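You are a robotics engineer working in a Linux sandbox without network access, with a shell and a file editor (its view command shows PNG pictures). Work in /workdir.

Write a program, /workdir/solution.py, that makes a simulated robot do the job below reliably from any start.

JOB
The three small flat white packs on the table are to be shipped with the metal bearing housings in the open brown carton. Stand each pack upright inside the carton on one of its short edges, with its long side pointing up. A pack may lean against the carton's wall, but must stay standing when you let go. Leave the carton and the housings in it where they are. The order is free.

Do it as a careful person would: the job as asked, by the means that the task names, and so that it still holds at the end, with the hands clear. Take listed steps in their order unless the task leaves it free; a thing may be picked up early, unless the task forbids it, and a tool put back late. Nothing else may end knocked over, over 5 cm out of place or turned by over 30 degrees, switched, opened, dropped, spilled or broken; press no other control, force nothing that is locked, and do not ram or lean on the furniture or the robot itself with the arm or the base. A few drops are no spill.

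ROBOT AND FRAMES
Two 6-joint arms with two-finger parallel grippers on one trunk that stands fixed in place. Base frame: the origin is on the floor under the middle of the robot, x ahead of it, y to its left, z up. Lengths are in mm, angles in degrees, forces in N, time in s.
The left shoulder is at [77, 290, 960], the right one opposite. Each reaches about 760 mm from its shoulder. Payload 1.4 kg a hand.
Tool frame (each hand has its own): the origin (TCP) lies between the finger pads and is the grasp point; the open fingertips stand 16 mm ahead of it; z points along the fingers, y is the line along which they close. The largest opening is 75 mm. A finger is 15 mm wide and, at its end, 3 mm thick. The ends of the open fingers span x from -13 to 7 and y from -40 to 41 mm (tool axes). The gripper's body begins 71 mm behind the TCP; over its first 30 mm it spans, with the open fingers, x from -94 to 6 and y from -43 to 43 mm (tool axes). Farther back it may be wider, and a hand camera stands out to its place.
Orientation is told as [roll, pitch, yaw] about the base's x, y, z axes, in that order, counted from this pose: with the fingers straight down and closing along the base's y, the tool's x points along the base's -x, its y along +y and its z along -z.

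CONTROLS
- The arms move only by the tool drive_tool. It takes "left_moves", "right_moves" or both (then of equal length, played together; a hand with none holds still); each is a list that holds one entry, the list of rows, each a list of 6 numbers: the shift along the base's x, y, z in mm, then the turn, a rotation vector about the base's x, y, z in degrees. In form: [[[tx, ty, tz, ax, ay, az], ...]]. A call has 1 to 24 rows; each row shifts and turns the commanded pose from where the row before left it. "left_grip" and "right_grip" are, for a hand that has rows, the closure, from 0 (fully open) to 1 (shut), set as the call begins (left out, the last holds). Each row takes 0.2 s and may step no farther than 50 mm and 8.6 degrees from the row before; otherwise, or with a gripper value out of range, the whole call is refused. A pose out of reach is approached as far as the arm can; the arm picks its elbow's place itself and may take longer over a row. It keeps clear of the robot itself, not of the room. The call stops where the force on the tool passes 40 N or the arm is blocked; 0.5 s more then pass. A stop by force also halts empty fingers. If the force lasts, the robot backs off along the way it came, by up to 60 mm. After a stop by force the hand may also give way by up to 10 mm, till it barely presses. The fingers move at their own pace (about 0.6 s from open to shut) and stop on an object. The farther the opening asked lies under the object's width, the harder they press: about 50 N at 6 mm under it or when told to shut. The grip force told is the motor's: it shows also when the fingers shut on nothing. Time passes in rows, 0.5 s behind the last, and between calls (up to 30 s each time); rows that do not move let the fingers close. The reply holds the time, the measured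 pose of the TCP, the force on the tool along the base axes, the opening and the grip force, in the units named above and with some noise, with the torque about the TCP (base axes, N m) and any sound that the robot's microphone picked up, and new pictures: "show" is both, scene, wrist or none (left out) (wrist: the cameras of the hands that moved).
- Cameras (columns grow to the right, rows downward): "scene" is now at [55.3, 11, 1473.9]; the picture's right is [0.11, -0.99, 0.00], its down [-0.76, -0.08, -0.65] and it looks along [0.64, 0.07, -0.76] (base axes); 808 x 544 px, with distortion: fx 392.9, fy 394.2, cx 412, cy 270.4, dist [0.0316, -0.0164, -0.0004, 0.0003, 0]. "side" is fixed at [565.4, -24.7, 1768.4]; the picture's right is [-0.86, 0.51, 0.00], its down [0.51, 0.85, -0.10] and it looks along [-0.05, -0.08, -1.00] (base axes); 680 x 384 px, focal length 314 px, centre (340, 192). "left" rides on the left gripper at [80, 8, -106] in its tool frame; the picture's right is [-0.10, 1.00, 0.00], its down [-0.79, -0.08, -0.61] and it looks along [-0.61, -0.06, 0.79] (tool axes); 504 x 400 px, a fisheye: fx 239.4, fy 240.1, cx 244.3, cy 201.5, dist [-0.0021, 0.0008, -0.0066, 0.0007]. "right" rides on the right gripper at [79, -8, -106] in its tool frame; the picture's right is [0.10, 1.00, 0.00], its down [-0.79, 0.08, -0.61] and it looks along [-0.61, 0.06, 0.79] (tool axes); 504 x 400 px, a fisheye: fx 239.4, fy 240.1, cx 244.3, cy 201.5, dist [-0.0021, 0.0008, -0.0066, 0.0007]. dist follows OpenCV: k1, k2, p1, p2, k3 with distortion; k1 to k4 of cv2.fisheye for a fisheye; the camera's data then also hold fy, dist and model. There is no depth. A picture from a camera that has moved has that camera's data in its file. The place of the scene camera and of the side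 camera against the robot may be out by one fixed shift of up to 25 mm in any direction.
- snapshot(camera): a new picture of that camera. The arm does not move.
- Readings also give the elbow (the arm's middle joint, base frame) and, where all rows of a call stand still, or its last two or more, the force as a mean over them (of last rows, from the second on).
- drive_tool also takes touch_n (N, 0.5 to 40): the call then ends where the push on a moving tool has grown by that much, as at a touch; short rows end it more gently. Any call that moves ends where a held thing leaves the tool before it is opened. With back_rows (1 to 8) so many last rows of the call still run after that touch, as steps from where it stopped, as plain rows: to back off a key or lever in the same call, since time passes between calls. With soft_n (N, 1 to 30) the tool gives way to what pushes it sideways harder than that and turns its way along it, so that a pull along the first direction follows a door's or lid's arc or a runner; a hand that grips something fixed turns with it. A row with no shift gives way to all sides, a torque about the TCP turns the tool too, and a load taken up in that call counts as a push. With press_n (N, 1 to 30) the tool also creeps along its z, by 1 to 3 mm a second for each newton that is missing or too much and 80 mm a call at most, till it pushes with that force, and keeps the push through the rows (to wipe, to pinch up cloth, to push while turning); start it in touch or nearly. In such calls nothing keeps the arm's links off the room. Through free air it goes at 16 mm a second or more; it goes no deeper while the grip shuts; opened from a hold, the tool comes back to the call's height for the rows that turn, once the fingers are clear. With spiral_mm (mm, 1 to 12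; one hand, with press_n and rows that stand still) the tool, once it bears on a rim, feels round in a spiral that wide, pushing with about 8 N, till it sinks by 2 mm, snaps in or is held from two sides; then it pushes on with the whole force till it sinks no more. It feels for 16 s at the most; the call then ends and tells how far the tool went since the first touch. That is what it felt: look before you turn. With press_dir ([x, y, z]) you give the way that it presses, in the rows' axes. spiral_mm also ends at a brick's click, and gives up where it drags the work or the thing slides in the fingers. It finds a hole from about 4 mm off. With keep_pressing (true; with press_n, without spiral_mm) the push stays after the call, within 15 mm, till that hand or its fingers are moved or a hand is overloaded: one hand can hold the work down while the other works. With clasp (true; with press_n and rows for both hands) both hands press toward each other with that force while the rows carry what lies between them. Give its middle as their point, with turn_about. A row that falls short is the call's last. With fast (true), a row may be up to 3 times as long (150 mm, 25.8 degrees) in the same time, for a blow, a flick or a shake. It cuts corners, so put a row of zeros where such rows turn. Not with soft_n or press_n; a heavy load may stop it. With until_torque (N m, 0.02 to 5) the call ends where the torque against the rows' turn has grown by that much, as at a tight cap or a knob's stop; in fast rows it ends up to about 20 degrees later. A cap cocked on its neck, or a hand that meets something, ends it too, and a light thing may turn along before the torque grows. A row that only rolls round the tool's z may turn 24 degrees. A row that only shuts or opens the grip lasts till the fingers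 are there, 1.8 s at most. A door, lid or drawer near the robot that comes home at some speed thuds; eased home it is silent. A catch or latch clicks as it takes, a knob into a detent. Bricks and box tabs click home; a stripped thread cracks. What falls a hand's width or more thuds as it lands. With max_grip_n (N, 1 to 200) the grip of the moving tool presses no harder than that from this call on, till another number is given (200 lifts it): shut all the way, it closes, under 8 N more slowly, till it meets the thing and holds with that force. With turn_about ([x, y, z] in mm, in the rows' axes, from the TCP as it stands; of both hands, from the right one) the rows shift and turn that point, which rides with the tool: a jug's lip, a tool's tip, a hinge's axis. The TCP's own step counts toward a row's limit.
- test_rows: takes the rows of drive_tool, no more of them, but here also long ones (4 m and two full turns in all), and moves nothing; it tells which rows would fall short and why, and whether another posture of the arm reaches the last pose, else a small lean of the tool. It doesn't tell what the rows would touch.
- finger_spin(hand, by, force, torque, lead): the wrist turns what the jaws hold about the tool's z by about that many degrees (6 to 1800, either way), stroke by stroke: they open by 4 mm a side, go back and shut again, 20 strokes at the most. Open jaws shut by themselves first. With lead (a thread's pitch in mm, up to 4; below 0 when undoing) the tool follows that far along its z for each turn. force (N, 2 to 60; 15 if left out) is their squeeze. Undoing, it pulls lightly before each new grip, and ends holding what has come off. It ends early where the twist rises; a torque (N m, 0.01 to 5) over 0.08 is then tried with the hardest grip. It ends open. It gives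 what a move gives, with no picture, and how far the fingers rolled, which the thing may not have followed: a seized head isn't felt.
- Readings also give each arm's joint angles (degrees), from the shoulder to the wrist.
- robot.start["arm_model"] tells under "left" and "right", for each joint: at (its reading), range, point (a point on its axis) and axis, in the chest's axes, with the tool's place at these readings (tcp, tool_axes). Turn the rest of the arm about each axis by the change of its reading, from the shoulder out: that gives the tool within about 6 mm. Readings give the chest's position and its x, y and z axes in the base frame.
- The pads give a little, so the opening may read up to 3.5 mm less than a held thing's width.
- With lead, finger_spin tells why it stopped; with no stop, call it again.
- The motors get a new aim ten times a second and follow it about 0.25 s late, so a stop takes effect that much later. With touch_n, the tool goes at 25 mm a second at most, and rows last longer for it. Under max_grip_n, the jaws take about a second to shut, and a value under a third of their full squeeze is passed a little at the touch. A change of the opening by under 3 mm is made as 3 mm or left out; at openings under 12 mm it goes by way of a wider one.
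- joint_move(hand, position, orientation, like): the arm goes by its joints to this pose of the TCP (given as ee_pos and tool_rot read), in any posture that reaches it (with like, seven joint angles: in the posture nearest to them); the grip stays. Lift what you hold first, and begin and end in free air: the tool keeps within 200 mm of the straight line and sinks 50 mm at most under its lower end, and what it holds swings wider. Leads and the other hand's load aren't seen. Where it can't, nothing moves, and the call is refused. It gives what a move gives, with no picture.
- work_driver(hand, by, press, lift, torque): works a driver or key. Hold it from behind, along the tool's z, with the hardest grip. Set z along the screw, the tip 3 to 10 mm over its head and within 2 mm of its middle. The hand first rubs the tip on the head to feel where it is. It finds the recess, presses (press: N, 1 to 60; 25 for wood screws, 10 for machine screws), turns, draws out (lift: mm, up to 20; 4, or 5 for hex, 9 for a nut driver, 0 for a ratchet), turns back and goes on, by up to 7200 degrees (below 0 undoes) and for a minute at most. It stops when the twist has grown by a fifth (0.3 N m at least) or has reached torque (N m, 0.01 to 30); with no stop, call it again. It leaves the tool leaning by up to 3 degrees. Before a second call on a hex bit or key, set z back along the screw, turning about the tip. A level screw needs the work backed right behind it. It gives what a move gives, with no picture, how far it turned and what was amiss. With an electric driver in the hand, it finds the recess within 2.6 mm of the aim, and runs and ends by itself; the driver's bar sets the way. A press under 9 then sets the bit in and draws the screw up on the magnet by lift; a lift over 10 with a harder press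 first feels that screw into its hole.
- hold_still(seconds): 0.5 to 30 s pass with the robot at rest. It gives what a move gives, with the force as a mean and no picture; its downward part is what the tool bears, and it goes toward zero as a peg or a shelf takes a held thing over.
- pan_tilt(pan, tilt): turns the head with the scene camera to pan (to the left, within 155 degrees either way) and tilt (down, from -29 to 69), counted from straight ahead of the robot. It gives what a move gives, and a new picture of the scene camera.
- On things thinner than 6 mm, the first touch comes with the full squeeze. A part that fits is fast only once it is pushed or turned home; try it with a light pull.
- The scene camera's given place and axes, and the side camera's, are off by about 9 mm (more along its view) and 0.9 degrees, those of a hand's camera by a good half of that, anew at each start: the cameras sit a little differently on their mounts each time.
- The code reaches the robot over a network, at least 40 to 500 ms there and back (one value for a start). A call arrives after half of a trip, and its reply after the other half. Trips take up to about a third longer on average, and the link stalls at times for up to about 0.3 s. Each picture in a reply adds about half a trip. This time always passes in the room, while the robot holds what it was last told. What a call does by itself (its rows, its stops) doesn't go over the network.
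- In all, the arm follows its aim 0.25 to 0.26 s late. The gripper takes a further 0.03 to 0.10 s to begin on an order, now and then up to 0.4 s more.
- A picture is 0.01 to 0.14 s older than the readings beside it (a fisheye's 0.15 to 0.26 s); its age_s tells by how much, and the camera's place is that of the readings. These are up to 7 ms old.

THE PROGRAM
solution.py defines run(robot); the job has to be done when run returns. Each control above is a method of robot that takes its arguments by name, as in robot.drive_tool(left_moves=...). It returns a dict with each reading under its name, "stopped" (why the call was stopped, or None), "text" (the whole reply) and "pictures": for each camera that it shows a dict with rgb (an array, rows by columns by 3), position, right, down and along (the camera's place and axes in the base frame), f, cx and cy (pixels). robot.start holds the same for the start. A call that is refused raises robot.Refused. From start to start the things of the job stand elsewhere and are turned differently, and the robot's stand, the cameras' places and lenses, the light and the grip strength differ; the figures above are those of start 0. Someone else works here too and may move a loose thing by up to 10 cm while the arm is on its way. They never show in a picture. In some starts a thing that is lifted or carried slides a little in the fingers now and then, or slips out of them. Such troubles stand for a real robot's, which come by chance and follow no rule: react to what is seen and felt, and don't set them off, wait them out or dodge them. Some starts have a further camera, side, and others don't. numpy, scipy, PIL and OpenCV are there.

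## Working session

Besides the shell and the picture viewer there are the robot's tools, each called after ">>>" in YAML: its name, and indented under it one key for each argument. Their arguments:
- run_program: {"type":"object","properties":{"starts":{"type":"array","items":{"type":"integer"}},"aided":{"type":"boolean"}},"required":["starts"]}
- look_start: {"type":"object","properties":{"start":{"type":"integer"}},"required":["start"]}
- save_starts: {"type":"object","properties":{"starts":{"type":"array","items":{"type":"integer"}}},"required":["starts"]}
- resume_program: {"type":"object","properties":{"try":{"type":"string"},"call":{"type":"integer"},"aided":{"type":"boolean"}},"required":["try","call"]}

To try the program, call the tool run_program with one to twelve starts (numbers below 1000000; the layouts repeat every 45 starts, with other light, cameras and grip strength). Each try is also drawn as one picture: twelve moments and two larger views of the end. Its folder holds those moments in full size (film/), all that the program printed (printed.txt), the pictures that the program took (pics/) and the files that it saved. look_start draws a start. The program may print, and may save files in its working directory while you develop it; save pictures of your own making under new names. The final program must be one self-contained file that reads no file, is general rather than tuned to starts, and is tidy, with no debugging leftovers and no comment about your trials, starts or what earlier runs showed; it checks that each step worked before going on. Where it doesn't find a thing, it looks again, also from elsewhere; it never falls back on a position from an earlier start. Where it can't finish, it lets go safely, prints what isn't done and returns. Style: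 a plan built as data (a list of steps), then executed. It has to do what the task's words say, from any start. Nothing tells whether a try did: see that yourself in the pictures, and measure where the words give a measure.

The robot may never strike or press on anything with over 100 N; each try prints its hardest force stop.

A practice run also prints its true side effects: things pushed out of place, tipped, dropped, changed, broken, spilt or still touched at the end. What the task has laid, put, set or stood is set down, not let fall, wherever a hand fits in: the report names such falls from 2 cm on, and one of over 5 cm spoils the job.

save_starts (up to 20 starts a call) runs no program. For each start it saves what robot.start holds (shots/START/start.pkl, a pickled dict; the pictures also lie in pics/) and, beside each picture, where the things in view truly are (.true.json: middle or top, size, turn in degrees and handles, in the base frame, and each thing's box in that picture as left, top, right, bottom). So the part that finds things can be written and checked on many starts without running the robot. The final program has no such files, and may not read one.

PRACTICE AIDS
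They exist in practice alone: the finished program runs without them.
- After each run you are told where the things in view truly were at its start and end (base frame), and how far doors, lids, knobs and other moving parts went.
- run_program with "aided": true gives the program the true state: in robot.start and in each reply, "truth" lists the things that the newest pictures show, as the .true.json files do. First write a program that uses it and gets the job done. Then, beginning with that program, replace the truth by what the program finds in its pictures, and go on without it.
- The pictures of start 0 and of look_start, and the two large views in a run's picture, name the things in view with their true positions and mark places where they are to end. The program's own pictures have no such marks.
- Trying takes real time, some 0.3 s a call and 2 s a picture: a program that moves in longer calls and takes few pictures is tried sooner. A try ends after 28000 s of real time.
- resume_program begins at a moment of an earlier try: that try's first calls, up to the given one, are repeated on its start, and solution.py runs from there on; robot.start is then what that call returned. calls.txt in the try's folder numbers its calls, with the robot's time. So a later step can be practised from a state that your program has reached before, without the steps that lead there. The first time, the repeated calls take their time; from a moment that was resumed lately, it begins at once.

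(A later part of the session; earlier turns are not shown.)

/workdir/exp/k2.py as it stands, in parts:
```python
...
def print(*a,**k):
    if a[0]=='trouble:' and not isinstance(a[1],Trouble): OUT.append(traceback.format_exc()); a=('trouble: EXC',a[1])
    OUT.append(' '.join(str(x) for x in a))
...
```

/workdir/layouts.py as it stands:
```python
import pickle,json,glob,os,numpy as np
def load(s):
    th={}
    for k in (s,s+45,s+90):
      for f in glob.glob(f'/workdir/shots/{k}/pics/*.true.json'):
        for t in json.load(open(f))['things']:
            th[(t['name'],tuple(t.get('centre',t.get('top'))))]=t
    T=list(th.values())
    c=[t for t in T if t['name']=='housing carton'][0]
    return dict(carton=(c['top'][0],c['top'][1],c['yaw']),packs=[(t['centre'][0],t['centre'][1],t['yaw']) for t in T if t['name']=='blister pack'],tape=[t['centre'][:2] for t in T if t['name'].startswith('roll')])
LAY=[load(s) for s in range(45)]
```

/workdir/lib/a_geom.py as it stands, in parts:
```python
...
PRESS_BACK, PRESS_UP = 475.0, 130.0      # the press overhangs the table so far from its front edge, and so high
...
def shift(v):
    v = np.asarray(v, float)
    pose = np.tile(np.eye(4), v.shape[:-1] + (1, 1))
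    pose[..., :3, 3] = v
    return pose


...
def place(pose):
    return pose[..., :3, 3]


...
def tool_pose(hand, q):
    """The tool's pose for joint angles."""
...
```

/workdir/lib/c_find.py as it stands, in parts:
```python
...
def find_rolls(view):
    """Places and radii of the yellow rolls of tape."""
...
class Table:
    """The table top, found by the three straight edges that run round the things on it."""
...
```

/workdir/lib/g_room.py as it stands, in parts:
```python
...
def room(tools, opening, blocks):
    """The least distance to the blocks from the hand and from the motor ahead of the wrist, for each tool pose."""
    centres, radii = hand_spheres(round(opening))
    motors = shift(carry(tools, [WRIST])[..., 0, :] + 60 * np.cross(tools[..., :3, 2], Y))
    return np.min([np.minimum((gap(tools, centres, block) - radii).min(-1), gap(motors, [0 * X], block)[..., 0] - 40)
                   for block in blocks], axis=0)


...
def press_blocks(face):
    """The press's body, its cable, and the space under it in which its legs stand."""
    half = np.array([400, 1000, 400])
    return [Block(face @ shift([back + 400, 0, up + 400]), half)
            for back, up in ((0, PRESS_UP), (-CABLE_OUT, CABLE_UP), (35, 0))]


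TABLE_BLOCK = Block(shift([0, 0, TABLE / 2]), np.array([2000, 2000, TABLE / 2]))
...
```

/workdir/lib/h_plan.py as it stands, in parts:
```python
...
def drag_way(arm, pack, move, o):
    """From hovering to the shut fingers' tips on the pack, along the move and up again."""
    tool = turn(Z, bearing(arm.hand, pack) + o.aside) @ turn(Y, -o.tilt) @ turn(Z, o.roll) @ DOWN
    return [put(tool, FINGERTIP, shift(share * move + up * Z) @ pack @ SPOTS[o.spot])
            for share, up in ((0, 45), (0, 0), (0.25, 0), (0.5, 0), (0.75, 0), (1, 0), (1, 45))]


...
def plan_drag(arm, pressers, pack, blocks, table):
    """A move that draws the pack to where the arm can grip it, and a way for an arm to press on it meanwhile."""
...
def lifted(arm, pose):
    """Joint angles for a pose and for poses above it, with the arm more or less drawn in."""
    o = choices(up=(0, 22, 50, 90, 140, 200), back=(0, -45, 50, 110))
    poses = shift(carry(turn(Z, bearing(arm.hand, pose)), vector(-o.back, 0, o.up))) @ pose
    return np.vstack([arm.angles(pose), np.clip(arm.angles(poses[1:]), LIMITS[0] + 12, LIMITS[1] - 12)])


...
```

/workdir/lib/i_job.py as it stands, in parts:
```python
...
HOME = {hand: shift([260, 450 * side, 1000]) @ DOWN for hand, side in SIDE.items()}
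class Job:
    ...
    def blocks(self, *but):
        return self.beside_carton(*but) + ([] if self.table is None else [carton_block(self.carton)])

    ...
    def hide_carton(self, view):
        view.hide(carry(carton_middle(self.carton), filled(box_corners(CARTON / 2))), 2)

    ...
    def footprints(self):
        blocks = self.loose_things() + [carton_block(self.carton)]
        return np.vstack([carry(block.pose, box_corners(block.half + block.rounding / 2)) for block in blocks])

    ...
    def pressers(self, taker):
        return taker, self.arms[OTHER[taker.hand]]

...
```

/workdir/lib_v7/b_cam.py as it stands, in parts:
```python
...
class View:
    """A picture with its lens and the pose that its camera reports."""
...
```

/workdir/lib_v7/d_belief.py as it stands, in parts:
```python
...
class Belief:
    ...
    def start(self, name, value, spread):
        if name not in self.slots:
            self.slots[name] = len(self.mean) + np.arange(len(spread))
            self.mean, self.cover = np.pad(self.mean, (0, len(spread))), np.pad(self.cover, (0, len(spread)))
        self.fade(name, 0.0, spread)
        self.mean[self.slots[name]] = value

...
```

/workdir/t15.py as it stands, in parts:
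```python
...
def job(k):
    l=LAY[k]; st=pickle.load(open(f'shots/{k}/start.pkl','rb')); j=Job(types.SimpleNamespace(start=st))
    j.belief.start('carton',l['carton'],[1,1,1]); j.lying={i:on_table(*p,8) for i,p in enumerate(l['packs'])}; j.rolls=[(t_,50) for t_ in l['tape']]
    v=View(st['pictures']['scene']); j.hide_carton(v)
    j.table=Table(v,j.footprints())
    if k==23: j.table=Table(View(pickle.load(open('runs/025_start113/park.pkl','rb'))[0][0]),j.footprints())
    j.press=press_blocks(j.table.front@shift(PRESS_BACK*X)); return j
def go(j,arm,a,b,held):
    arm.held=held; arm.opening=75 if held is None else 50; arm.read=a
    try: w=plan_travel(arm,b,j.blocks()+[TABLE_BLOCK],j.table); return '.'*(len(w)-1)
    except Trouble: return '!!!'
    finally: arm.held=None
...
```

```bash
cd /workdir && cat lib/f_see.py lib/d_belief.py lib/g_stray.py
```

```text
# ----------------------------------------------------------------------------- measuring with a hand's camera


def carton_pose(belief, state=None):
    return on_table(*belief.of("carton", state))


def pack_pose(belief, state=None):
    return on_table(*belief.of("pack", state), PACK[2] / 2)


def measure(arm, view, name, body_of, layers, edges, starts, least):
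    """Fits a body's edges from each start, and takes the best fit into the belief if it is good enough."""
    def seen(state):
        return inv(arm.camera(state)) @ body_of(state)

    names = arm.errors + [name]
    doubt = arm.belief.doubt(seen, names)[1] + np.diag(np.square([0.5] * 3 + [0.1] * 3))
    fit = max((fit_edges(view, layers, edges, inv(view.pose) @ start, doubt, reaches) for start, reaches in starts),
              key=lambda fit: fit.share)
    taken = fit.share >= least and arm.belief.observe(lambda state: fit.miss(seen(state)), names, 100)
    view.pose = arm.camera()
    return fit.share if taken else 0.0


def search(score_of, *grids):
    """The best values on a grid, refined on a finer one about them, and their score."""
    best = None
    for _ in range(2):
        values = np.array(np.meshgrid(*grids)).reshape(len(grids), -1)
        scores = score_of(*values)
        best = values[:, scores.argmax()]
        grids = [value + (grid[1] - grid[0]) * np.linspace(-2, 2, 5) / 3 for value, grid in zip(best, grids)]
    return best, scores.max()


def see_carton(arm, view, radius=0.0):
    """Measures the carton's outline, after a search of the given radius for it."""
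    if arm.held is not None:
        view.hide(carry(arm.tool() @ arm.held, box_corners(PACK / 2)))
    carton = carton_pose(arm.belief)
    starts = [(carton_middle(carton), (6, 4, 3))]
    if radius:
        yaws = heading(carton) + np.linspace(-1, 1, 9) * radius / 4
        carton = search_carton(view, place(carton), radius, yaws)[1]
        starts = [(carton_middle(carton), reaches) for reaches in ((14, 10, 6, 4, 3), (7, 7, 5, 4, 3))]
    return measure(arm, view, "carton", lambda state: carton_middle(carton_pose(arm.belief, state)),
                   view.carton_layers, carton_outline(view, carton, 5.0), starts, 0.7 if radius else 0.6)


def see_fingertips(arm):
    """Learns where the camera sits against the fingertips, from a picture with them shut and one with them open."""
    arm.open_to(15)
    behind = arm.look()
    arm.open_to(75)
    view = arm.look()
    found = [find_fingertip(view, behind, arm.tool(), arm.opening, side) for side in (1, -1)]
    if any(tip is None for tip in found):
        return False
    tips, pixels = map(np.array, zip(*found))
    return arm.belief.observe(lambda state: (view.pixels(carry(inv(arm.mount(state)), tips)) - pixels).ravel() / 0.8,
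                              arm.errors[3:], 25)


def see_pack(arm, view, radius):
    """Measures the pack that is being worked on; it may have moved by up to `radius`, and be partly hidden."""
    def score_of(x, y, yaw):
        return edge_contrast(view, pack @ shift(vector(x, y, 0)) @ turn(Z, yaw), card_edges(8.0, arm.flipped), 4.0)

    def fit(least):
        return measure(arm, view, "pack", lambda state: pack_pose(belief, state), view.card_layers,
                       card_edges(3.0, arm.flipped), [(pack_pose(belief), (7, 5, 3, 3))], least)

    belief = arm.belief
    pack = pack_pose(belief)
    belief.loosen("pack", [0.7, 0.7, 0.7])
    if radius < PACK[1] / 2 and fit(0.8):
        return True
    cards = [card for card in find_cards(view) if distance(card, pack) < radius]
    card = min(cards, key=lambda card: distance(card, pack), default=pack)
    arm.flipped = is_flipped(view, card)
    if not cards:
        grid = np.arange(-1, 1.01, 1 / 12) * min(radius, 48)
        (x, y, yaw), score = search(score_of, grid, grid, range(-12, 13, 4))
        card = pack @ shift([x, y, 0]) @ turn(Z, yaw) if score > 0.45 else pack
    yaw = heading(pack) + (heading(card) - heading(pack) + 90) % 180 - 90
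    if distance(card, pack) > 5 or abs(yaw - heading(pack)) > 6:
        belief.start("pack", [*place(card)[:2], yaw], [20, 20, 10])
    return fit(0.55) > 0


PAD = shift(10 * Z)                      # where the pads pinch the pack, in the tool's frame
PINCH = np.array([-23.0, 0.0, 3.0])      # and in the pack's own frame, in which x runs on to its foot
HEEL, TOE = shift([35, 0, -8]), shift([35, 0, 8])


def held_at(swing, slide=(0, 0, 0)):
    """A held pack's pose in the tool's frame, with its foot swung that far off the tool's z, away from the camera."""
    return PAD @ turn(Y, -90 - swing) @ shift(slide - PINCH)


def swing_of(held):
    return math.degrees(math.atan2(-held[0, 0], held[2, 0]))


def swung(held, degrees):
    """A held pack's pose in the tool's frame after it has turned between the pads, toward the camera."""
    return PAD @ turn(Y, degrees) @ inv(PAD) @ held


def brass_match(view, packs):
    """How well, from -1 to 1, the picture's yellow matches the two brass parts in a pack's blister."""
    x, y = np.mgrid[-31:32:2, -12:13:4].reshape(2, -1)
    want = np.clip(1.15 - np.hypot((abs(x) - 13.5) / 10, y / 7.8), 0, 0.3)
    seen = sample(view.yellow, view.project(carry(packs, vector(x, y, -2))))
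    return unit(seen - seen.mean(-1, keepdims=True)) @ unit(want - want.mean())


def see_held(arm, view):
    """The pose in the tool's frame of a pack that hangs in the camera's sight, or None."""
    def score_of(swing, along, aside, across):
        packs = arm.tool() @ held_at(swing, vector(along, aside, across))
        surprise = ((swing - swing_of(arm.held)) / 200) ** 2 + (across / 8) ** 2
        if arm.flipped:
            return 0.2 + edge_contrast(view, packs, edges) - surprise
        return brass_match(view, packs) + 0.25 * edge_contrast(view, packs, edges) - surprise

    edges = card_edges(5.0, arm.flipped)
    edges = edges[:, (edges[2, :, 0] >= 0) | arm.flipped]
    (swing, *slide), score = search(score_of, range(-46, 25, 3), range(-9, 21, 2), (-3, 0, 3), (-1.5, 0, 1.5))
    return held_at(swing, slide) if score > 0.6 else None


UPRIGHT = 13.0                           # the farthest that an upright pack's top is off the wall


def wall_frame(carton, wall, along):
    """A place at the inner foot of one of the four walls; x points into the carton."""
    depth = np.where(wall % 2, CARTON[1], CARTON[0]) / 2 - WALL
    return carton @ turn(Z, 90 * wall) @ shift(vector(-depth, along, FLOOR - TABLE))


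def standing_pose(carton, slot, out=4.0):
    """A pack on its short edge, with its top that far off a wall. Its foot is in the narrow gap along the wall."""
    foot = np.minimum(out, 4.0)
    lean = np.degrees(np.arcsin((out - foot) / PACK[0]))
    return wall_frame(carton, slot.wall, slot.along) @ shift(vector(foot + PACK[2], 0, 0)) @ turn(Y, 90 + lean) @ inv(TOE)


def see_standing(view, carton, slot):
    """If a pack stands upright at a slot: the wall, how far along it and its top how far off it."""
    def score_of(aside, out, twist):
        packs = standing_pose(carton, slot, out) @ turn(X, twist) @ shift(vector(0, aside, 0))
        return edge_contrast(view, packs, edges)

    edges = box_outline(PACK / 2, place(inv(standing_pose(carton, slot, 12)) @ view.pose), 3.0)
    edges = edges[:, edges[0, :, 0] < -10]
    (aside, out, _), score = search(score_of, range(-26, 27, 2), range(-6, 45, 2), (-6, 0, 6))
    return (slot.wall, slot.along + aside, out) if score > 0.8 and out <= UPRIGHT else None


def as_standing(carton, pack):
    """If a pack stands along a wall, upright or leaning on it: that wall, how far along it and its top how far off."""
    poses = inv(wall_frame(carton, np.arange(4), 0)) @ pack
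    wall = (poses[:, 0, 3] - 30 * abs(poses[:, 0, 2])).argmin()
    middle, up = place(poses[wall]), poses[wall, :3, 0] * np.sign(poses[wall, 2, 0])
    if -0.34 < up[0] < 0.2 and abs(up[1]) < 0.2 and middle[0] < 32 and middle[2] < PACK[0] / 2 + PLATE + 4:
        return wall, middle[1], middle[0] + up[0] * PACK[0] / 2 - PACK[2] / 2
    return None

# ----------------------------------------------------------------------------- what is known, and how well

WOBBLE = np.array([1.5, 1.5, 1.5, 0.3, 0.3, 0.3])
MID_POSTURE = np.array([25.0, 35.0, 70.0, 40.0, 90.0, 0.0])


class Belief:
    """A Kalman filter over the errors of both arms and their cameras and the places of things on the table."""

    def __init__(self):
        self.mean, self.cover, self.slots = np.zeros(0), np.zeros((0, 0)), {}

    def start(self, name, value, spread):
        if name not in self.slots:
            self.slots[name] = len(self.mean) + np.arange(len(spread))
            self.mean, self.cover = np.pad(self.mean, (0, len(spread))), np.pad(self.cover, (0, len(spread)))
        self.fade(name, 0.0, spread)
        self.mean[self.slots[name]] = value

    def fade(self, name, keep, spread):
        i = self.slots[name]
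        self.mean[i] *= keep
        self.cover[i] *= keep
        self.cover[:, i] *= keep
        self.cover[i, i] += (1 - keep ** 2) * np.square(spread)

    def loosen(self, name, spread):
        self.cover[self.slots[name], self.slots[name]] += np.square(spread)

    def of(self, name, state=None):
        return (self.mean if state is None else state)[self.slots[name]]

    def among(self, names):
        return np.concatenate([self.slots[name] for name in names])

    def doubt(self, pose_of, names):
        """A pose that follows from the state, with its covariance."""
        pose = pose_of(self.mean)
        slope = with_slope(lambda state: step_between(pose, pose_of(state)), self.mean, self.among(names))[1]
        return pose, slope @ self.cover @ slope.T

    def observe(self, miss, names, limit=np.inf):
        """Takes in residuals of unit noise, unless they would strain the state by more than `limit`."""
        state, firmness = self.mean, inv(self.cover)
        for _ in range(3):
            r, slope = with_slope(miss, state, self.among(names))
            cover = inv(firmness + slope.T @ slope)
            state = state - cover @ (slope.T @ r + firmness @ (state - self.mean))
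        if (state - self.mean) @ firmness @ (state - self.mean) > limit:
            return False
        self.mean, self.cover = state, (cover + cover.T) / 2
        return True



# ----------------------------------------------------------------------------- finding a pack however it has fallen

FACES = np.vstack([np.eye(3), -np.eye(3)])
EDGE_FACES = np.array([(a, b) for a, b in itertools.combinations(range(6), 2) if (a - b) % 3]).T
EDGE_RUNS = np.cross(*FACES[EDGE_FACES]) * PACK
EDGE_ENDS = np.concatenate([FACES[EDGE_FACES].sum(0) * PACK / 2 + way * EDGE_RUNS for way in (-0.5, 0.5)])
EDGE_LENGTHS = np.linalg.norm(EDGE_RUNS, axis=1)
DOT_EDGES = np.repeat(np.arange(12), np.round(EDGE_LENGTHS / 9).astype(int))
DOT_SHARES = np.concatenate([(np.arange(n, dtype=np.float32) + 0.5) / n for n in np.bincount(DOT_EDGES)])[:, None]
CORE = vector(*np.mgrid[-28:29:14, -18:19:12].reshape(2, -1), 0)
DICE = np.random.default_rng(0)


class LevelView:
    """A picture redrawn on a level plane, a pixel to the millimetre, with only the carton's inside or outside."""

    def __init__(self, view, carton, middle, inside, known):
        self.eye, self.corner = place(view.pose), np.r_[middle[:2] - 200, TABLE + 40]
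        points = self.corner + vector(*np.mgrid[:400, :400][::-1], 0)
        pixels = view.project(points)
        red, green, blue = np.moveaxis(cv2.GaussianBlur(view.rgb, (0, 0), 0.7), -1, 0)
        self.light = sample(np.log(np.maximum(1.4 * blue - 0.4 * red, 0) + 10), pixels)
        self.darkest = cv2.erode(sample(np.log(green + 10), pixels), np.ones((7, 7), np.uint8))
        self.inside = inside
        if inside:
            self.clear = self.cover(carry(carton, box_corners(CARTON / 2 - WALL - 2)[::2] * (X + Y) + CARTON * Z))
        else:
            self.clear = 1 - self.cover(carry(carton_middle(carton), box_corners(CARTON / 2 + 2)))
        self.clear *= sample(view.clear, pixels, cv2.INTER_NEAREST) * (unit(self.eye - points)[..., 2] > 0.45)
        for pack in known:
            self.clear *= 1 - self.cover(carry(pack, box_corners(PACK / 2 + (3 if inside else 15))))
        yellow = sample(view.yellow, pixels)
        patches = cv2.morphologyEx(cv2.GaussianBlur(yellow, (0, 0), 2), cv2.MORPH_TOPHAT, np.ones((35, 35), np.uint8))
        self.yellow = np.clip(25 * patches - 2, 0, 4) * (self.darkest > 3) * self.clear

    def at(self, points):
        share = (self.corner[2] - self.eye[2]) / (points[..., 2:] - self.eye[2])
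        return (self.eye + (points - self.eye) * share - self.corner)[..., :2].astype(np.float32)

    def cover(self, points):
        return cv2.fillConvexPoly(np.zeros((400, 400), np.uint8), cv2.convexHull(self.at(points).astype(np.int32)), 1)

    def evidence(self, packs, width):
        """About how many centimetres of each pack's edges show, less what speaks against it: a pack has no dark spots."""
        eye = np.einsum("nji,nj->ni", packs[:, :3, :3], self.eye - place(packs))
        facing = np.clip(8 * (eye @ FACES.T - abs(FACES) @ PACK / 2) / np.linalg.norm(eye, axis=1, keepdims=True), 0, 1)
        shade = facing * (0.6 + 0.4 * np.maximum(packs[:, 2, :3] @ FACES.T, 0))
        ends = carry(packs, EDGE_ENDS)
        start, end = np.split(self.at(ends), 2, axis=1)
        length = np.linalg.norm(end - start, axis=-1) + 1e-6
        if self.inside:
            weight = np.subtract(*shade.T[EDGE_FACES]).T * np.clip((ends[:, :12, 2] + ends[:, 12:, 2]) / 60 - TABLE / 30, 0.3, 1)
        else:
            weight = 0.4 * (np.maximum(*facing.T[EDGE_FACES]) + abs(np.subtract(*facing.T[EDGE_FACES]))).T
        weight = weight * np.minimum(length / EDGE_LENGTHS, 1)
        dots = start[:, DOT_EDGES] + (end - start)[:, DOT_EDGES] * DOT_SHARES
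        across = ((end - start)[..., ::-1] * np.float32([width, -width]) / length[..., None])[:, DOT_EDGES]
        fall = sample(self.light, dots - across) - sample(self.light, dots + across)
        weight = weight[:, DOT_EDGES] * sample(self.clear, dots, cv2.INTER_NEAREST)
        if not self.inside:
            ridge = sample(self.light, dots) - sample(self.light, dots + across) - fall / 2
            brass = sample(self.yellow, self.at(carry(packs, [(-13.5, 0, 0), (13.5, 0, 0)]))).min(1)
            return (weight * (np.tanh(12 * np.maximum(abs(fall), 2 * ridge)) - 0.7)).sum(1) + brass
        core = carry(packs, CORE)
        shown = sample(self.clear, self.at(core), cv2.INTER_NEAREST) * (core[..., 2] > TABLE + 18)
        light = sample(self.darkest, self.at(core)) * shown
        spots = (np.clip(light.max(1, keepdims=True) - light - 0.4, 0, 1) * shown).mean(1)
        return ((weight * np.tanh(4 * fall) - 0.4 * abs(weight)).sum(1)
                - 30 * spots * np.maximum(abs(unit(eye)[:, 2]), 0.5))


def resting_poses(carton, middle, span, count=60000):
    """Random poses in which a pack may have come to rest within `span` of a place in the carton or on the table."""
    inside = in_carton(carton, middle)
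    yaw = np.where(DICE.random(count) < 0.5, DICE.uniform(0, 180, count), DICE.normal(DICE.choice((0, 90), count), 5))
    lean = DICE.normal(0, DICE.choice((3, 10, 25) if inside else (1, 1, 15), (count, 1)), (count, 3))
    poses = turn(Z, yaw) @ turn(lean) @ turn(np.eye(3), (90, 90, 0))[DICE.integers(0, 3, count)]
    half = abs(poses[:, :3, :3]) @ PACK / 2
    limit = CARTON[:2] / 2 - WALL - 2 - half[:, :2] if inside else np.inf
    spot = place(inv(carton) @ shift(middle))[:2] + np.minimum(span, 1.15 * limit) * DICE.uniform(-1, 1, (count, 2))
    height = np.maximum(half[:, 2] + DICE.choice((3, 3, PLATE, 20, BOSS[1]), count), DICE.uniform(28, 38, count))
    return carton @ shift(np.c_[np.clip(spot, -limit, limit), height if inside else half[:, 2]]) @ poses


def find_stray(views, carton, housings, known, poses):
    """The likeliest pose of a pack besides the known ones, bred from the given poses, and its score."""
    def score_of(packs, width):
        corners = carry(inv(carton) @ packs, box_corners(PACK / 2))
        lowest, out = corners[..., 2].min(1), (abs(corners[..., :2]) - CARTON[:2] / 2).max(-1)
        within = (PACK / 2 - abs(np.einsum("nkj,nji->nki", solid - place(packs)[:, None], packs[:, :3, :3]))).min(-1)
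        faults = [within.max(-1)] + ([2 - lowest, lowest - BOSS[1] - 1, out.max(1) + WALL - 1] if inside
                                     else [abs(lowest) - 2, -out.min(1) - 2])
        return np.mean([level.evidence(packs, width) for level in levels], 0) - np.maximum(faults, 0).sum(0) / 2

    inside = in_carton(carton, place(poses[0]))
    levels = [LevelView(view, carton, place(poses).mean(0), inside, known) for view in views]
    boss = np.array([(0, 0, -2), (9, 0, -2), (-9, 0, -2), (0, 9, -2), (0, -9, -2), (0, 0, -14)]) + BOSS[1] * Z
    solid = np.vstack([carry(carton, boss + (x, y, 0)) for x, y in housings] + [carry(pack, CORE) for pack in known])
    poses = poses[:, None]
    for width, keep, brood, spread in ((4, 600, 15, 4), (3, 300, 25, 3), (2.2, 120, 40, 2), (1.6, 40, 80, 1.2),
                                       (1.5, 15, 150, 0.7), (1.5, 8, 150, 0.4), (1.5, 1, 1, 0)):
        parts = np.array_split(poses.reshape(-1, 4, 4), 12)
        scores = np.concatenate([score_of(part, width) for part in parts if len(part)]).reshape(poses.shape[:2])
        best = np.argsort(-scores.max(1))[:keep]
        change = DICE.normal(0, spread, (len(best), brood, 6)) * (DICE.random((len(best), brood, 6)) < 0.6)
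        change[:, 0] = 0
        poses = poses[best, scores[best].argmax(1), None] @ shift(0.8 * change[..., :3]) @ turn(1.8 * change[..., 3:])
    return poses[0, 0], scores.max()


def in_carton(carton, point):
    return (abs(place(inv(carton) @ shift(point))[:2]) < CARTON[:2] / 2).all()
```

```bash
cd /workdir && cp -r lib lib_v8 && cat exp/k2.py && cat t15.py && cat sg.sh lg.sh && ls runs | tail -30 && cat dev.py | head -60
```

```text
import pickle,sys,traceback,builtins
np.set_printoptions(precision=1,suppress=True,linewidth=200)
LOG=[]; OUT=[]; JOB=[]
def print(*a,**k):
    if a[0]=='trouble:' and not isinstance(a[1],Trouble): OUT.append(traceback.format_exc()); a=('trouble: EXC',a[1])
    OUT.append(' '.join(str(x) for x in a))
class Spy:
    def __init__(s,robot): s.r=robot; s.start=robot.start; s.shot=None; s.t=0; s.n=0; s.truth={}
    def __getattr__(s,n):
        f=getattr(s.r,n)
        if n=='Refused': return f
        def g(**k):
            r=f(**k); s.n+=1; s.t=r.get('time_s',s.t)
            if r.get('pictures'):
                s.shot=r
                for t in r.get('truth') or []:
                    if t['name']=='open carton': s.truth['c']=t
            if n in ('drive_tool','joint_move'):
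                odd=[l for l in r['text'].split('\n') if not l.startswith(('left_','right_','time_s','chest','head pan')) and 'allow a turn' not in l and l.strip()]
                odd=[l for l in odd if 'so far' not in l]
                if odd:
                    h='left' if 'left_moves' in k or k.get('hand')=='left' else 'right'; print('    TEXT',s.n,' | '.join(odd)[:120],r[h+'_ee_pos'],r[h+'_tool_rot'],r[h+'_contact_force'])
            return r
        return g
def true_carton(robot):
    c=robot.truth['c']; Ct=on_table(*c['centre'][:2],c['yaw'])
    return Ct@turn(Z,180) if abs((heading(JOB[0].carton)-c['yaw']+180)%360-180)>90 else Ct
def truth_text(robot,pose):
    ps=[t for t in (robot.shot.get('truth') or []) if t['name']=='blister pack']
    e=place(inv(JOB[0].carton)@pose); s=f" est(c) {e}"
    if not ps or 'c' not in robot.truth: return s
    p=min(ps,key=lambda t:np.linalg.norm(np.array(t['centre'])-place(pose))); t=place(inv(true_carton(robot))@shift(p['centre']))
    return s+f" true-est {t-e} tilt {p['tilt']}"
def wrap(name,after):
    f=globals()[name]
    def g(*a,**k):
        r=f(*a,**k); after(r,*a); return r
    globals()[name]=g
def entry(eye,tag):
    j=JOB[0]; B=j.belief
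    e=dict(tag=tag,pic=eye.robot.shot['pictures'][getattr(eye,'hand','scene')],truth=eye.robot.shot.get('truth'),cam=eye.camera(),carton=j.carton if 'carton' in B.slots else None,standing=[inv(j.carton)@p for p in j.standing_poses()],step=STEP[0])
    if hasattr(eye,'hand'): e.update(tool=eye.tool(),opening=eye.opening,mount=eye.mount(),held=eye.held,hand=eye.hand)
    if LOG and LOG[-1]['pic'] is e['pic']: e['tag']=LOG[-1]['tag']+' '+tag if tag not in LOG[-1]['tag'] else LOG[-1]['tag']; LOG[-1]={**LOG[-1],**e}
    else: LOG.append(e)
    return LOG[-1]
def a_carton(r,eye,view,*a):
    entry(eye,'c'); s=f"  [{len(LOG)-1}] carton {r:.2f} {a or ''} {eye.belief.of('carton')}"
    if getattr(eye,'held',None) is not None: s+=f" swing {swing_of(eye.held):.1f} pinch {place(inv(eye.held)@PAD)}"+truth_text(eye.robot,eye.tool()@eye.held)
    print(s)
def a_pack(r,arm,view,*a):
    e=entry(arm,'p'); e['pack']=pack_pose(arm.belief); print(f"  [{len(LOG)-1}] pack {r:.0f} {'F'*bool(arm.flipped)} {arm.belief.of('pack')}"+truth_text(arm.robot,e['pack']))
HELD=[]
def a_held(r,arm,view,*a):
    entry(arm,'h'); HELD.append(f"{SC[0]:.2f}")
SC=[0]
wrap('search',lambda r,*a:SC.__setitem__(0,r[1]))
wrap('see_standing',lambda r,view,carton,slot:print(f"  standing {SC[0]:.2f}",np.array(r or 0,float),truth_text(JOB[0].head.robot,standing_pose(carton,slot))))
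wrap('see_carton',a_carton); wrap('see_pack',a_pack); wrap('see_held',a_held)
_sh=Job.sight_held
def sight_held(s,arm):
    b=swing_of(arm.held); HELD.clear(); r=_sh(s,arm); OUT[-1]+=f" (was {b:.0f}; {' '.join(HELD)})"; return r
Job.sight_held=sight_held
wrap('see_fingertips',lambda r,arm:print('  tips',r,arm.belief.of(arm.errors[3])))
wrap('find_housings',lambda r,*a:print('  housings',[tuple(int(v) for v in x) for x in r]))
def a_stray(r,views,*a):
    print(f"  stray {r[1]:.1f} n{len(views)} tilt {np.degrees(np.arccos(abs(r[0][2,2]))):.0f} up {np.degrees(np.arccos(abs(r[0][2,0]))):.0f}",truth_text(JOB[0].head.robot,r[0])); LOG[-1]['stray']=r[0]
wrap('find_stray',a_stray)
_fp=Job.fishing_plan
def fishing_plan(s,arm,*a):
    r=_fp(s,arm,*a)
    if not a: print('   fishing',arm.hand,r and short(types.SimpleNamespace(**{k:v for k,v in vars(r).items() if k!='way'})))
    return r
Job.fishing_plan=fishing_plan
def short(r): return r and ' '.join(f"{k}={round(float(v),1) if isinstance(v,(int,float,np.number)) else '('+short(v)+')' if isinstance(v,types.SimpleNamespace) else place(v) if np.ndim(v)==2 else getattr(v,'hand',v)}" for k,v in vars(r).items() if k!='grip')
wrap('plan_nudge',lambda r,arm,p,m,*a:print('   nudge',arm.hand,m,short(r)))
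for nm in ('plan_pivot','plan_handover','plan_drag'): wrap(nm,lambda r,*a,nm=nm:STEP[0]!='plan' and print('  ',nm,short(r)))
_settle=Arm.settle
def settle(s,pose,*a,**k):
    n=s.robot.n; r=_settle(s,pose,*a,**k); fn=sys._getframe(1).f_code.co_name
    if fn in ('lower','fish','nudge') or r>6: print(f"    {fn} #{s.robot.n} n{s.robot.n-n} off {step_between(pose,s.tool())[:3]} F {s.force} w {s.opening}")
    return r
Arm.settle=settle
STEP=['']
def execute(plan):
    for step in plan:
        STEP[0]=step.action.__name__
        if STEP[0] not in ('confirm_slot','park','search_lost','search'): print(f"#{JOB[0].head.robot.n} t{JOB[0].head.robot.t}",step.what,*[short(a) if hasattr(a,'cost') else getattr(a,'hand',a) for a in step.arguments if not isinstance(a,list)])
        step.action(*step.arguments)
    STEP[0]='plan'
_init=Job.__init__
def init(s,robot): JOB.append(s); _init(s,robot)
Job.__init__=init
_run=run
def run(robot):
    spy=Spy(robot)
    try: _run(spy)
    except Exception: print(traceback.format_exc()); print('trouble: CRASH')
    finally:
        if 'truth' in robot.start:
            spy.pan_tilt(pan=0,tilt=52); seen={}
            for l in LOG[-8:]+[dict(truth=spy.shot.get('truth'))]:
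                for t in l['truth'] or []:
                    if t['name']=='blister pack' and l.get('held') is None: seen[tuple(t['centre'])]=t
            print('done',[f"{place(inv(true_carton(spy))@shift(c)).round()} {t['tilt']}" for c,t in seen.items() if abs(place(inv(true_carton(spy))@shift(c))[1])<72 and abs(place(inv(true_carton(spy))@shift(c))[0])<112])
        pickle.dump(LOG[:110],open('log.pkl','wb')); open('log.txt','w').write('\n'.join(OUT)+'\n')
        builtins.print('\n'.join(l[:130] for l in OUT if l.lower().startswith(('trouble','not done','done'))))
from dev import *
from layouts import LAY
import time
def job(k):
    l=LAY[k]; st=pickle.load(open(f'shots/{k}/start.pkl','rb')); j=Job(types.SimpleNamespace(start=st))
    j.belief.start('carton',l['carton'],[1,1,1]); j.lying={i:on_table(*p,8) for i,p in enumerate(l['packs'])}; j.rolls=[(t_,50) for t_ in l['tape']]
    v=View(st['pictures']['scene']); j.hide_carton(v)
    j.table=Table(v,j.footprints())
    if k==23: j.table=Table(View(pickle.load(open('runs/025_start113/park.pkl','rb'))[0][0]),j.footprints())
    j.press=press_blocks(j.table.front@shift(PRESS_BACK*X)); return j
def go(j,arm,a,b,held):
    arm.held=held; arm.opening=75 if held is None else 50; arm.read=a
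    try: w=plan_travel(arm,b,j.blocks()+[TABLE_BLOCK],j.table); return '.'*(len(w)-1)
    except Trouble: return '!!!'
    finally: arm.held=None
if __name__=='__main__':
  for k in map(int,sys.argv[1:]):
    j=job(k); t=time.time()
    try: P=plan_packing(j)
    except Trouble as e: print(k,e); continue
    s=f'{k} {time.time()-t:.0f}s '; t=time.time()
    for st in P:
      try:
        n=st.action.__name__; a=st.arguments
        if n=='drag':
            d=plan_drag(a[0],j.pressers(a[0]),j.lying[a[1]],j.blocks(a[1]),j.table); s+=f' D{d.arm.hand[0]}{np.linalg.norm(d.move):.0f}'+'s'*int(d.press.spot>0); j.lying[a[1]]=shift(d.move)@j.lying[a[1]]
        if n=='grip':
            g=plan_grip(a[0],j.lying[a[1]],j.blocks(a[1])); w=grip_way(j.lying[a[1]],g); s+=' '+go(j,a[0],HOME[a[0].hand],w[0],None)+f'G{a[0].hand[0]}{g.tilt}'; b=90-g.tilt; del j.lying[a[1]]; at=shift(30*Z)@w[-1]
        if n=='lay_down':
            a[0].held=held_at(b); h=plan_handover(a[0],a[1],j.blocks(),j.table); a[0].held=None; s+=f' H{place(h.pack)[:2]}'; j.lying[a[2]]=h.pack
        if n=='pivot':
            pv=plan_pivot(a[0],j.carton,held_at(b),a[1]-4,j.beside_carton(),j.table); w=pivot_way(j.carton,held_at(b),a[1]-4,pv); s+=' '+go(j,a[0],at,w[0],held_at(b))+f'P{round(pv.cost)}'; at=w[-1]; b=a[1]-2
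        if n=='lower': s+=' '+go(j,a[0],at,slot_way(a[0],j.carton,a[1],held_at(b))[0],held_at(b))+f'L{a[1].cost:.0f}'+(f'r{a[1].rest}' if a[1].rest>3 else '')+(f'd{a[1].drop}' if a[1].drop else '')+(f't{a[1].tip}' if abs(a[1].tip)>12 else '')+' |'
      except AttributeError as e: s+=f' NO-{n}'; break
    print(s,f'{time.time()-t:.0f}s',flush=True)
#!/bin/bash
# sg.sh run start from to : compact story
grep -n "" /workdir/runs/$1_start$2/log.txt | sed -n "${3:-1},${4:-9999}p" | grep -v -E "\] carton|tips |housings|survey the|orient|lower #|plan_pivot|check that|${X:-ZZZ}" | sed -E 's/est\(c\) //; s/true-est/e/; s/ +/ /g; s/\[ /[/g; s/the //g; s/\.0( |$)/\1/g; s/([0-9])\.[0-9]?([] ])/\1\2/g; s/ t[0-9]+ / /; s/(grip pack) with (left|right) hand/\1/; s/ hand=.*//; s/ (arch|slope|inward|drop|rest)=[-0-9]+//g' | cut -c1-${W:-130}
#!/bin/bash
# lg.sh run start pattern before after
grep -n -B${4:-4} -A${5:-0} -E "$3" /workdir/runs/$1_start$2/log.txt | sed -E 's/est\(c\) //; s/ +/ /g; s/\[ /[/g; s/the //g; s/\.0( |$)/\1/g' | cut -c1-${W:-170}
032_start140
032_start142
032_start143
032_start144
033_start136
034_start136
035_start54
035_start69
035_start70
035_start73
035_start82
035_start88
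036_start46
036_start47
036_start49
036_start50
036_start53
036_start55
037_start100
037_start135
037_start141
037_start146
037_start148
037_start151
037_start157
037_start165
037_start166
037_start173
037_start203
037_start97
import glob,pickle,sys
for f in sorted(glob.glob('/workdir/lib/[a-j]_*.py')): exec(open(f).read())
from mont import mont
np.set_printoptions(precision=1,suppress=True,linewidth=200)
def read_pose(r,h):
    P=shift(r[h+'_ee_pos']); P[:3,:3]=Rotation.from_euler('xyz',r[h+'_tool_rot'],degrees=True).as_matrix(); return P@DOWN
def canvas(view,g=0.7,k=2):
    im=(255*(view.rgb[...,::-1]/255.)**g).astype(np.uint8)
    im[view.clear==0]//=2
    return cv2.resize(im,None,fx=k,fy=k,interpolation=cv2.INTER_CUBIC)
def dots(im,uv,col=(0,255,0),k=2,r=1):
    for u in uv.reshape(-1,2):
        if abs(u).max()<5000: cv2.circle(im,tuple(int(round(((x+.5)*k-.5)*8)) for x in u),r*8,col,-1,cv2.LINE_AA,3)
```

```bash
cd /workdir && grep -n "" runs/037_start203/log.txt | cut -c1-200 | sed -n 1,20p; grep -n "trouble" runs/037_start203/log.txt | head -5; ls runs/037_start203
```

```text
1:#0 t0 survey the table
2:  [0] carton 0.84 (14,) [ 462.1 -402.9   55.6]
3:#3 t5.3 orient the left arm left
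4:  tips True [ 3.7 -0.5  5.3  0.   0.1  0.1]
5:  [1] carton 0.86 (70,) [ 465.4 -403.4   55.5]
6:  [2] carton 0.00 (25,) [ 465.4 -403.4   55.5]
7:  [3] carton 0.77 (25,) [ 459.6 -405.6   55.9]
8:  [4] carton 0.80  [ 457.9 -406.6   56. ]
9:  housings []
10:#16 t25.5 orient the right arm right
11:  tips True [-0.9  1.1  7.3 -0.1 -0.   0.1]
12:  [5] carton 0.88 (70,) [ 462.1 -404.6   56.2]
13:  [6] carton 0.83 (25,) [ 465.3 -402.    56.2]
14:  [7] carton 0.97  [ 464.7 -402.2   56.1]
15:  housings [(-65, -31), (-65, 29), (-4, 28), (3, -27), (63, -26), (67, 27)]
16:#28 t48.4 survey the table
17:  [8] carton 0.87  [ 464.8 -402.2   56.1]
18:#30 t52.0 draw the pack nearer right 1
19:   plan_drag cost=11.0 move=[ 31.1 115.9   0. ] arm=right press=(cost=1.3 aside=0.0 tilt=22.0 roll=0.0 spot=0.0)
20:  [9] pack 1  [ 538.  -191.3   76.1] est(c) [215.3  56.9   8. ] true-est [ 0.8 -1.6  0. ] tilt 0
67:trouble: a pack stands too near the place that was meant for the next one
72:trouble: the right hand has no clear way
77:trouble: the right hand has no clear way
82:trouble: the right hand has no clear way
87:trouble: the right hand has no clear way
calls.txt
film
film.png
log.pkl
log.txt
pics
printed.txt
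solution.py
```

```bash
cd /workdir && W=200 ./sg.sh 037 203 18 85; python -c "
from layouts import LAY
print(LAY[23])"
```

```text
18:#30 draw pack nearer right 1
19: plan_drag cost=11 move=[31 115 0 ] arm=right press=(cost=1 aside=0 tilt=22 roll=0 spot=0.0)
20: [9] pack 1 [538 -191 76] [215 56 8 ] e [0 -1 0 ] tilt 0
21: [10] pack 1 [567 -75 76] [328 96 8 ] e [-1 -4 0 ] tilt 0
22:#44 grip pack right 1
23: [11] pack 1 [567 -77 77 ] [326 95 8 ] e [0 -3 0 ] tilt 0
24: [12] pack 1 [568 -78 76] [325 94 8 ] e [2 -2 0 ] tilt 0
25: [13] pack 1 [567 -77 77 ] [326 95 8 ] e [1 -3 0 ] tilt 0
26:#55 turn pack upright right -19
29: pivot #64 n3 off [-9 2 -1] F [-4 1 -0] w 49.7
31:#70 stand pack in carton right cost=4 wall=3 along=-72 tip=-12 lean=12
42: standing 0.86 [3 -69 8 ] [-72 57 38] e [11 -1 0 ] tilt 90
43:#94 draw pack nearer right 2
44: plan_drag cost=12 move=[69 -40 0 ] arm=right press=(cost=11 aside=30 tilt=40 roll=-75 spot=4.0)
45: [19] pack 1 [312 -515 152] [-180 62 8 ] e [-0 -0 0 ] tilt 0
46: [20] pack 1 [385 -558 154] [-175 -21 8 ] e [-1 -0 0 ] tilt 0
47:#108 grip pack right 2
48: [21] pack 1 [383 -558 154] [-176 -20 8 ] e [-1 -1 0 ] tilt 0
49: [22] pack 1 [382 -559 154] [-177 -19 8 ] e [0 -2 0 ] tilt 0
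50: [23] pack 1 [382 -558 154] [-175 -19 8 ] e [-1 -2 0 ] tilt 0
51:#123 turn pack upright right -11
55:#133 stand pack in carton right cost=3 wall=3 along=72 tip=12 lean=8
66: standing 1.00 [3 63 4] [72 57 38] e [-8 0 0 ] tilt 90
67:trouble: a pack stands too near place that was meant for next one
70:#160 draw pack nearer right 0
71: plan_drag cost=16 move=[-169 169 0 ] arm=right press=(cost=18 aside=-45 tilt=67 roll=75 spot=3.0)
72:trouble: right hand has no clear way
75:#161 draw pack nearer right 0
76: plan_drag cost=16 move=[-169 169 0 ] arm=right press=(cost=27 aside=-45 tilt=67 roll=75 spot=3.0)
77:trouble: right hand has no clear way
80:#162 draw pack nearer right 0
81: plan_drag cost=16 move=[-169 169 0 ] arm=right press=(cost=35 aside=-45 tilt=64 roll=75 spot=3.0)
82:trouble: right hand has no clear way
85:#163 draw pack nearer right 0
{'carton': (465.0, -405.0, -124.0), 'packs': [(312.0, -521.0, 152.0), (699.0, -345.0, -135.0), (540.0, -195.0, 76.0)], 'tape': []}
```

View /workdir/runs/037_start203/film.png

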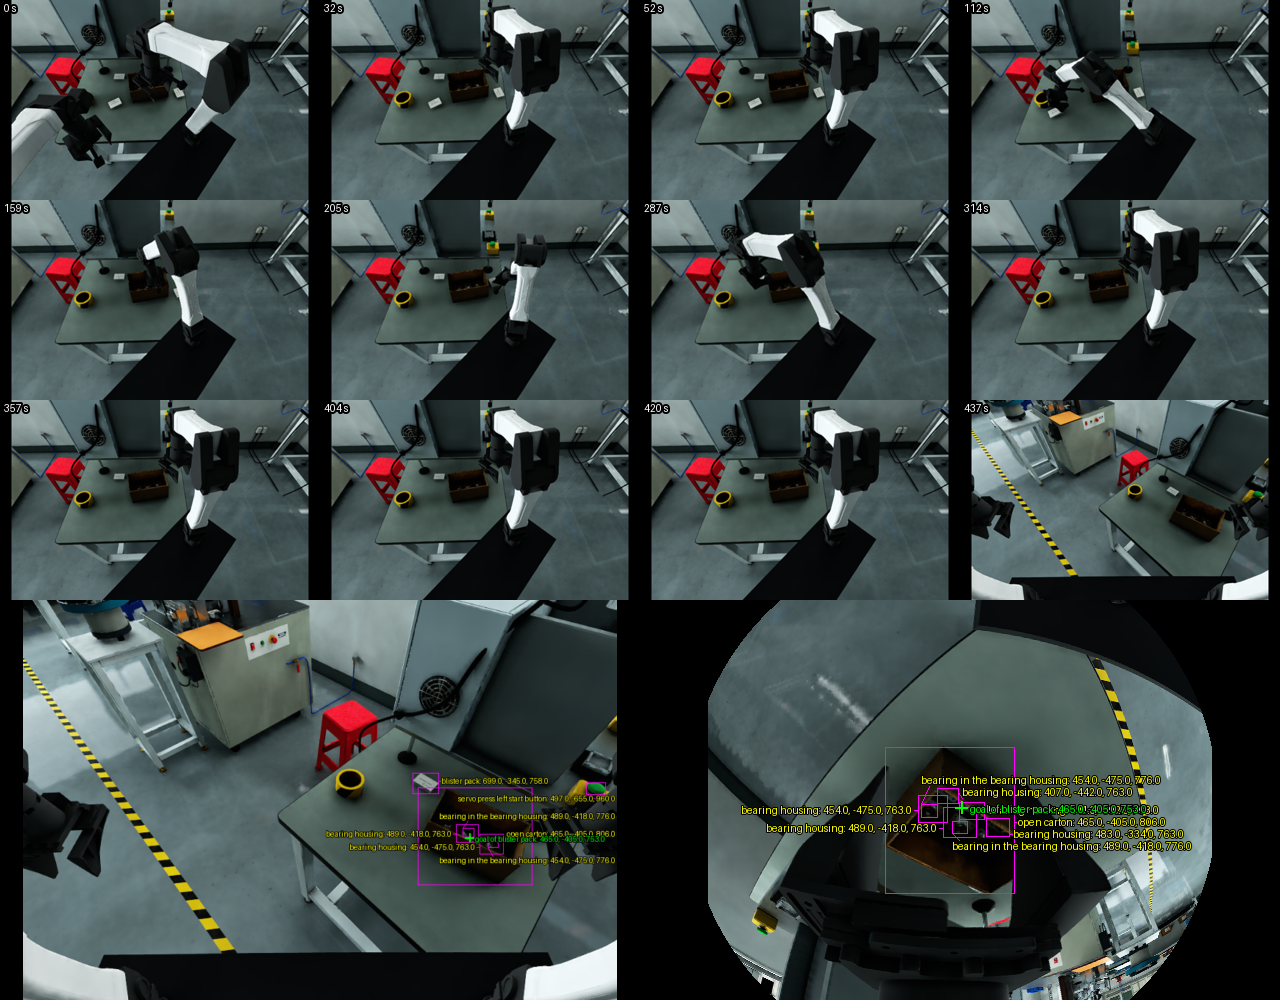

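```bash
cd /workdir && cat > t74.py <<'E'
from t15 import *
L=pickle.load(open('runs/037_start203/log.pkl','rb'))
j=job(23)
print(j.table.front, vars(j.table).keys())
e=[l for l in L if l['step']=='survey'][1]
v=View(e['pic']); v.pose=e['cam']; j.belief.start('carton',[464.8,-402.2,56.1],[1,1,1]); j.hide_carton(v)
j.rolls=find_rolls(v); print(j.rolls)
j.table=Table(v,j.footprints()); j.press=press_blocks(j.table.front@shift(PRESS_BACK*X)); print(j.table.front)
j.lying={1:j.lying[1]}
arm=j.arms['right']
d=plan_drag(arm,j.pressers(arm),j.lying[1],j.blocks(1),j.table); print(d.move,d.press)
w=drag_way(arm,j.lying[1],d.move,d.press)
for b in j.blocks()+[TABLE_BLOCK]: print(place(b.pose), room(np.array(w),75,[b]), room(np.array(w),0,[b]))
print(go(j,arm,HOME['right'],w[0],None))
for q in lifted(arm,w[0]): print(q, place(tool_pose('right',q)), [round(float(room(tool_pose('right',q)[None],75,[b])[0])) for b in j.blocks()])
E
OMP_NUM_THREADS=1 python t74.py
```

```text
[[  0.7   0.7   0.  355.5]
 [ -0.7   0.7   0.  -91.8]
 [  0.    0.    1.  750. ]
 [  0.    0.    0.    1. ]] dict_keys(['front', 'width'])
[((693.2314453125, -76.93017578125), np.float64(48.599159240722656))]
[[  0.7   0.7   0.  327.4]
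 [ -0.7   0.7   0.  -89.8]
 [  0.    0.    1.  750. ]
 [  0.    0.    0.    1. ]]
[-183.8  183.8    0. ] namespace(cost=np.float64(21.37278421312574), aside=np.int64(-45), tilt=np.int64(67), roll=np.int64(75), spot=np.int64(4))
[ 699. -345.  758.] [  9.1   9.1  51.  107.5 169.6 233.3 245. ] [ 42.3  -2.7  48.8 113.6 178.5 243.5 248.7]
[693.2 -76.9 774. ] [ 70.   54.   21.3  20.4  52.6 103.9 107.7] [ 70.   54.   21.3  25.7  52.4  99.7 109.1]
[ 946.1 -708.5 1280. ] [ 37.8  59.5 116.3 173.5 233.9 296.2 288.2] [ 65.5  87.2 144.2 201.1 258.7 318.9 306.7]
[ 882.5 -644.9 1380. ] [ 58.3  94.6 116.1 150.3 200.3 256.6 234.8] [ 67.4  94.6 134.5 173.4 224.8 281.8 262.7]
[ 970.9 -733.3 1150. ] [ 61.7  61.7 126.7 191.7 256.7 321.7 321.7] [ 75.2  75.2 140.2 205.2 270.2 335.2 335.2]
[ 464.8 -402.2  806. ] [ 12.   12.   24.5  54.5  91.8 106.3 106.3] [ 12.   12.   24.5  54.5 104.9 121.6 121.6]
[  0.   0. 375.] [ 25. -20. -20. -20. -20. -20.  25.] [58.3 13.3 13.3 13.3 13.3 13.3 58.3]
!!!
[ 11.9  77.   44.3   9.8 143.6 -39.9] [ 686.4 -321.5  818.9] [9, 70, 38, 58, 62, 12]
[ 10.9  91.9  41.   24.7 142.8 -41. ] [ 610.2 -346.4  675.9] [27, 56, 158, 183, 105, -27]
[ 13.2  63.5  72.2  -3.3 144.6 -38.4] [ 636.5 -319.8  818.9] [38, 73, 70, 63, 98, -14]
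[ 15.2  53.   94.  -12.7 146.  -36. ] [ 576.5 -317.7  818.9] [81, 96, 111, 84, 142, -8]
[ 11.9  74.4  44.5  12.3 143.6 -39.9] [ 686.4 -321.5  840.9] [31, 82, 28, 36, 62, 13]
[ 10.9  89.6  41.   27.  142.8 -41. ] [ 615.  -345.5  695.7] [13, 52, 141, 164, 94, -28]
[ 13.2  60.7  72.3  -0.6 144.6 -38.4] [ 636.5 -319.8  840.9] [49, 80, 64, 44, 98, -10]
[ 15.2  49.8  94.1  -9.6 146.  -36. ] [ 576.5 -317.7  840.9] [88, 101, 107, 68, 142, -1]
[ 11.9  71.6  43.6  16.  143.6 -39.9] [ 686.4 -321.5  868.9] [59, 97, 27, 8, 62, 26]
[ 10.9  86.6  41.   29.9 142.8 -41. ] [ 620.1 -344.5  721.1] [-1, 54, 121, 141, 85, -24]
[ 13.2  57.4  71.7   3.3 144.6 -38.4] [ 636.5 -319.8  868.9] [70, 95, 63, 17, 98, 11]
[ 15.2  46.   93.6  -5.2 146.  -36. ] [ 576.5 -317.7  868.9] [102, 114, 107, 54, 142, 15]
[ 11.9  69.   41.   22.5 143.6 -39.9] [ 683.1 -322.2  901.1] [91, 119, 28, -16, 63, 53]
[ 10.9  82.4  41.   34.1 142.8 -41. ] [ 625.  -343.6  757.5] [15, 69, 94, 110, 82, -21]
[ 13.2  53.5  69.5   9.4 144.6 -38.4] [ 636.5 -319.8  908.9] [106, 125, 63, -1, 98, 51]
[ 15.2  41.2  91.6   1.5 146.  -36. ] [ 576.5 -317.7  908.9] [130, 138, 107, 34, 142, 24]
[ 11.9  69.6  41.   34.5 143.6 -39.9] [ 654.8 -328.2  879.7] [74, 99, 40, 13, 75, 53]
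[ 10.9  77.3  41.   39.3 142.8 -41. ] [ 627.4 -343.1  802.3] [37, 84, 68, 77, 81, 0]
[ 13.2  50.   64.1  18.2 144.6 -38.4] [ 636.5 -319.8  958.9] [154, 167, 63, -19, 98, 81]
[ 15.2  36.6  87.1  10.6 146.  -36. ] [ 576.5 -317.7  958.9] [172, 176, 107, 17, 142, 58]
[ 11.9  69.8  41.   47.6 143.6 -39.9] [ 621.3 -335.3  868.3] [76, 103, 56, 31, 91, 21]
[ 10.9  71.4  41.   45.2 142.8 -41. ] [ 625.3 -343.5  853.8] [60, 103, 47, 40, 82, 20]
[ 13.2  48.7  52.8  30.9 144.6 -38.4] [ 636.5 -319.8 1018.9] [212, 222, 63, -27, 98, 128]
[ 15.2  33.2  78.5  22.6 146.  -36. ] [ 576.5 -317.7 1018.9] [226, 229, 107, 17, 142, 116]
```

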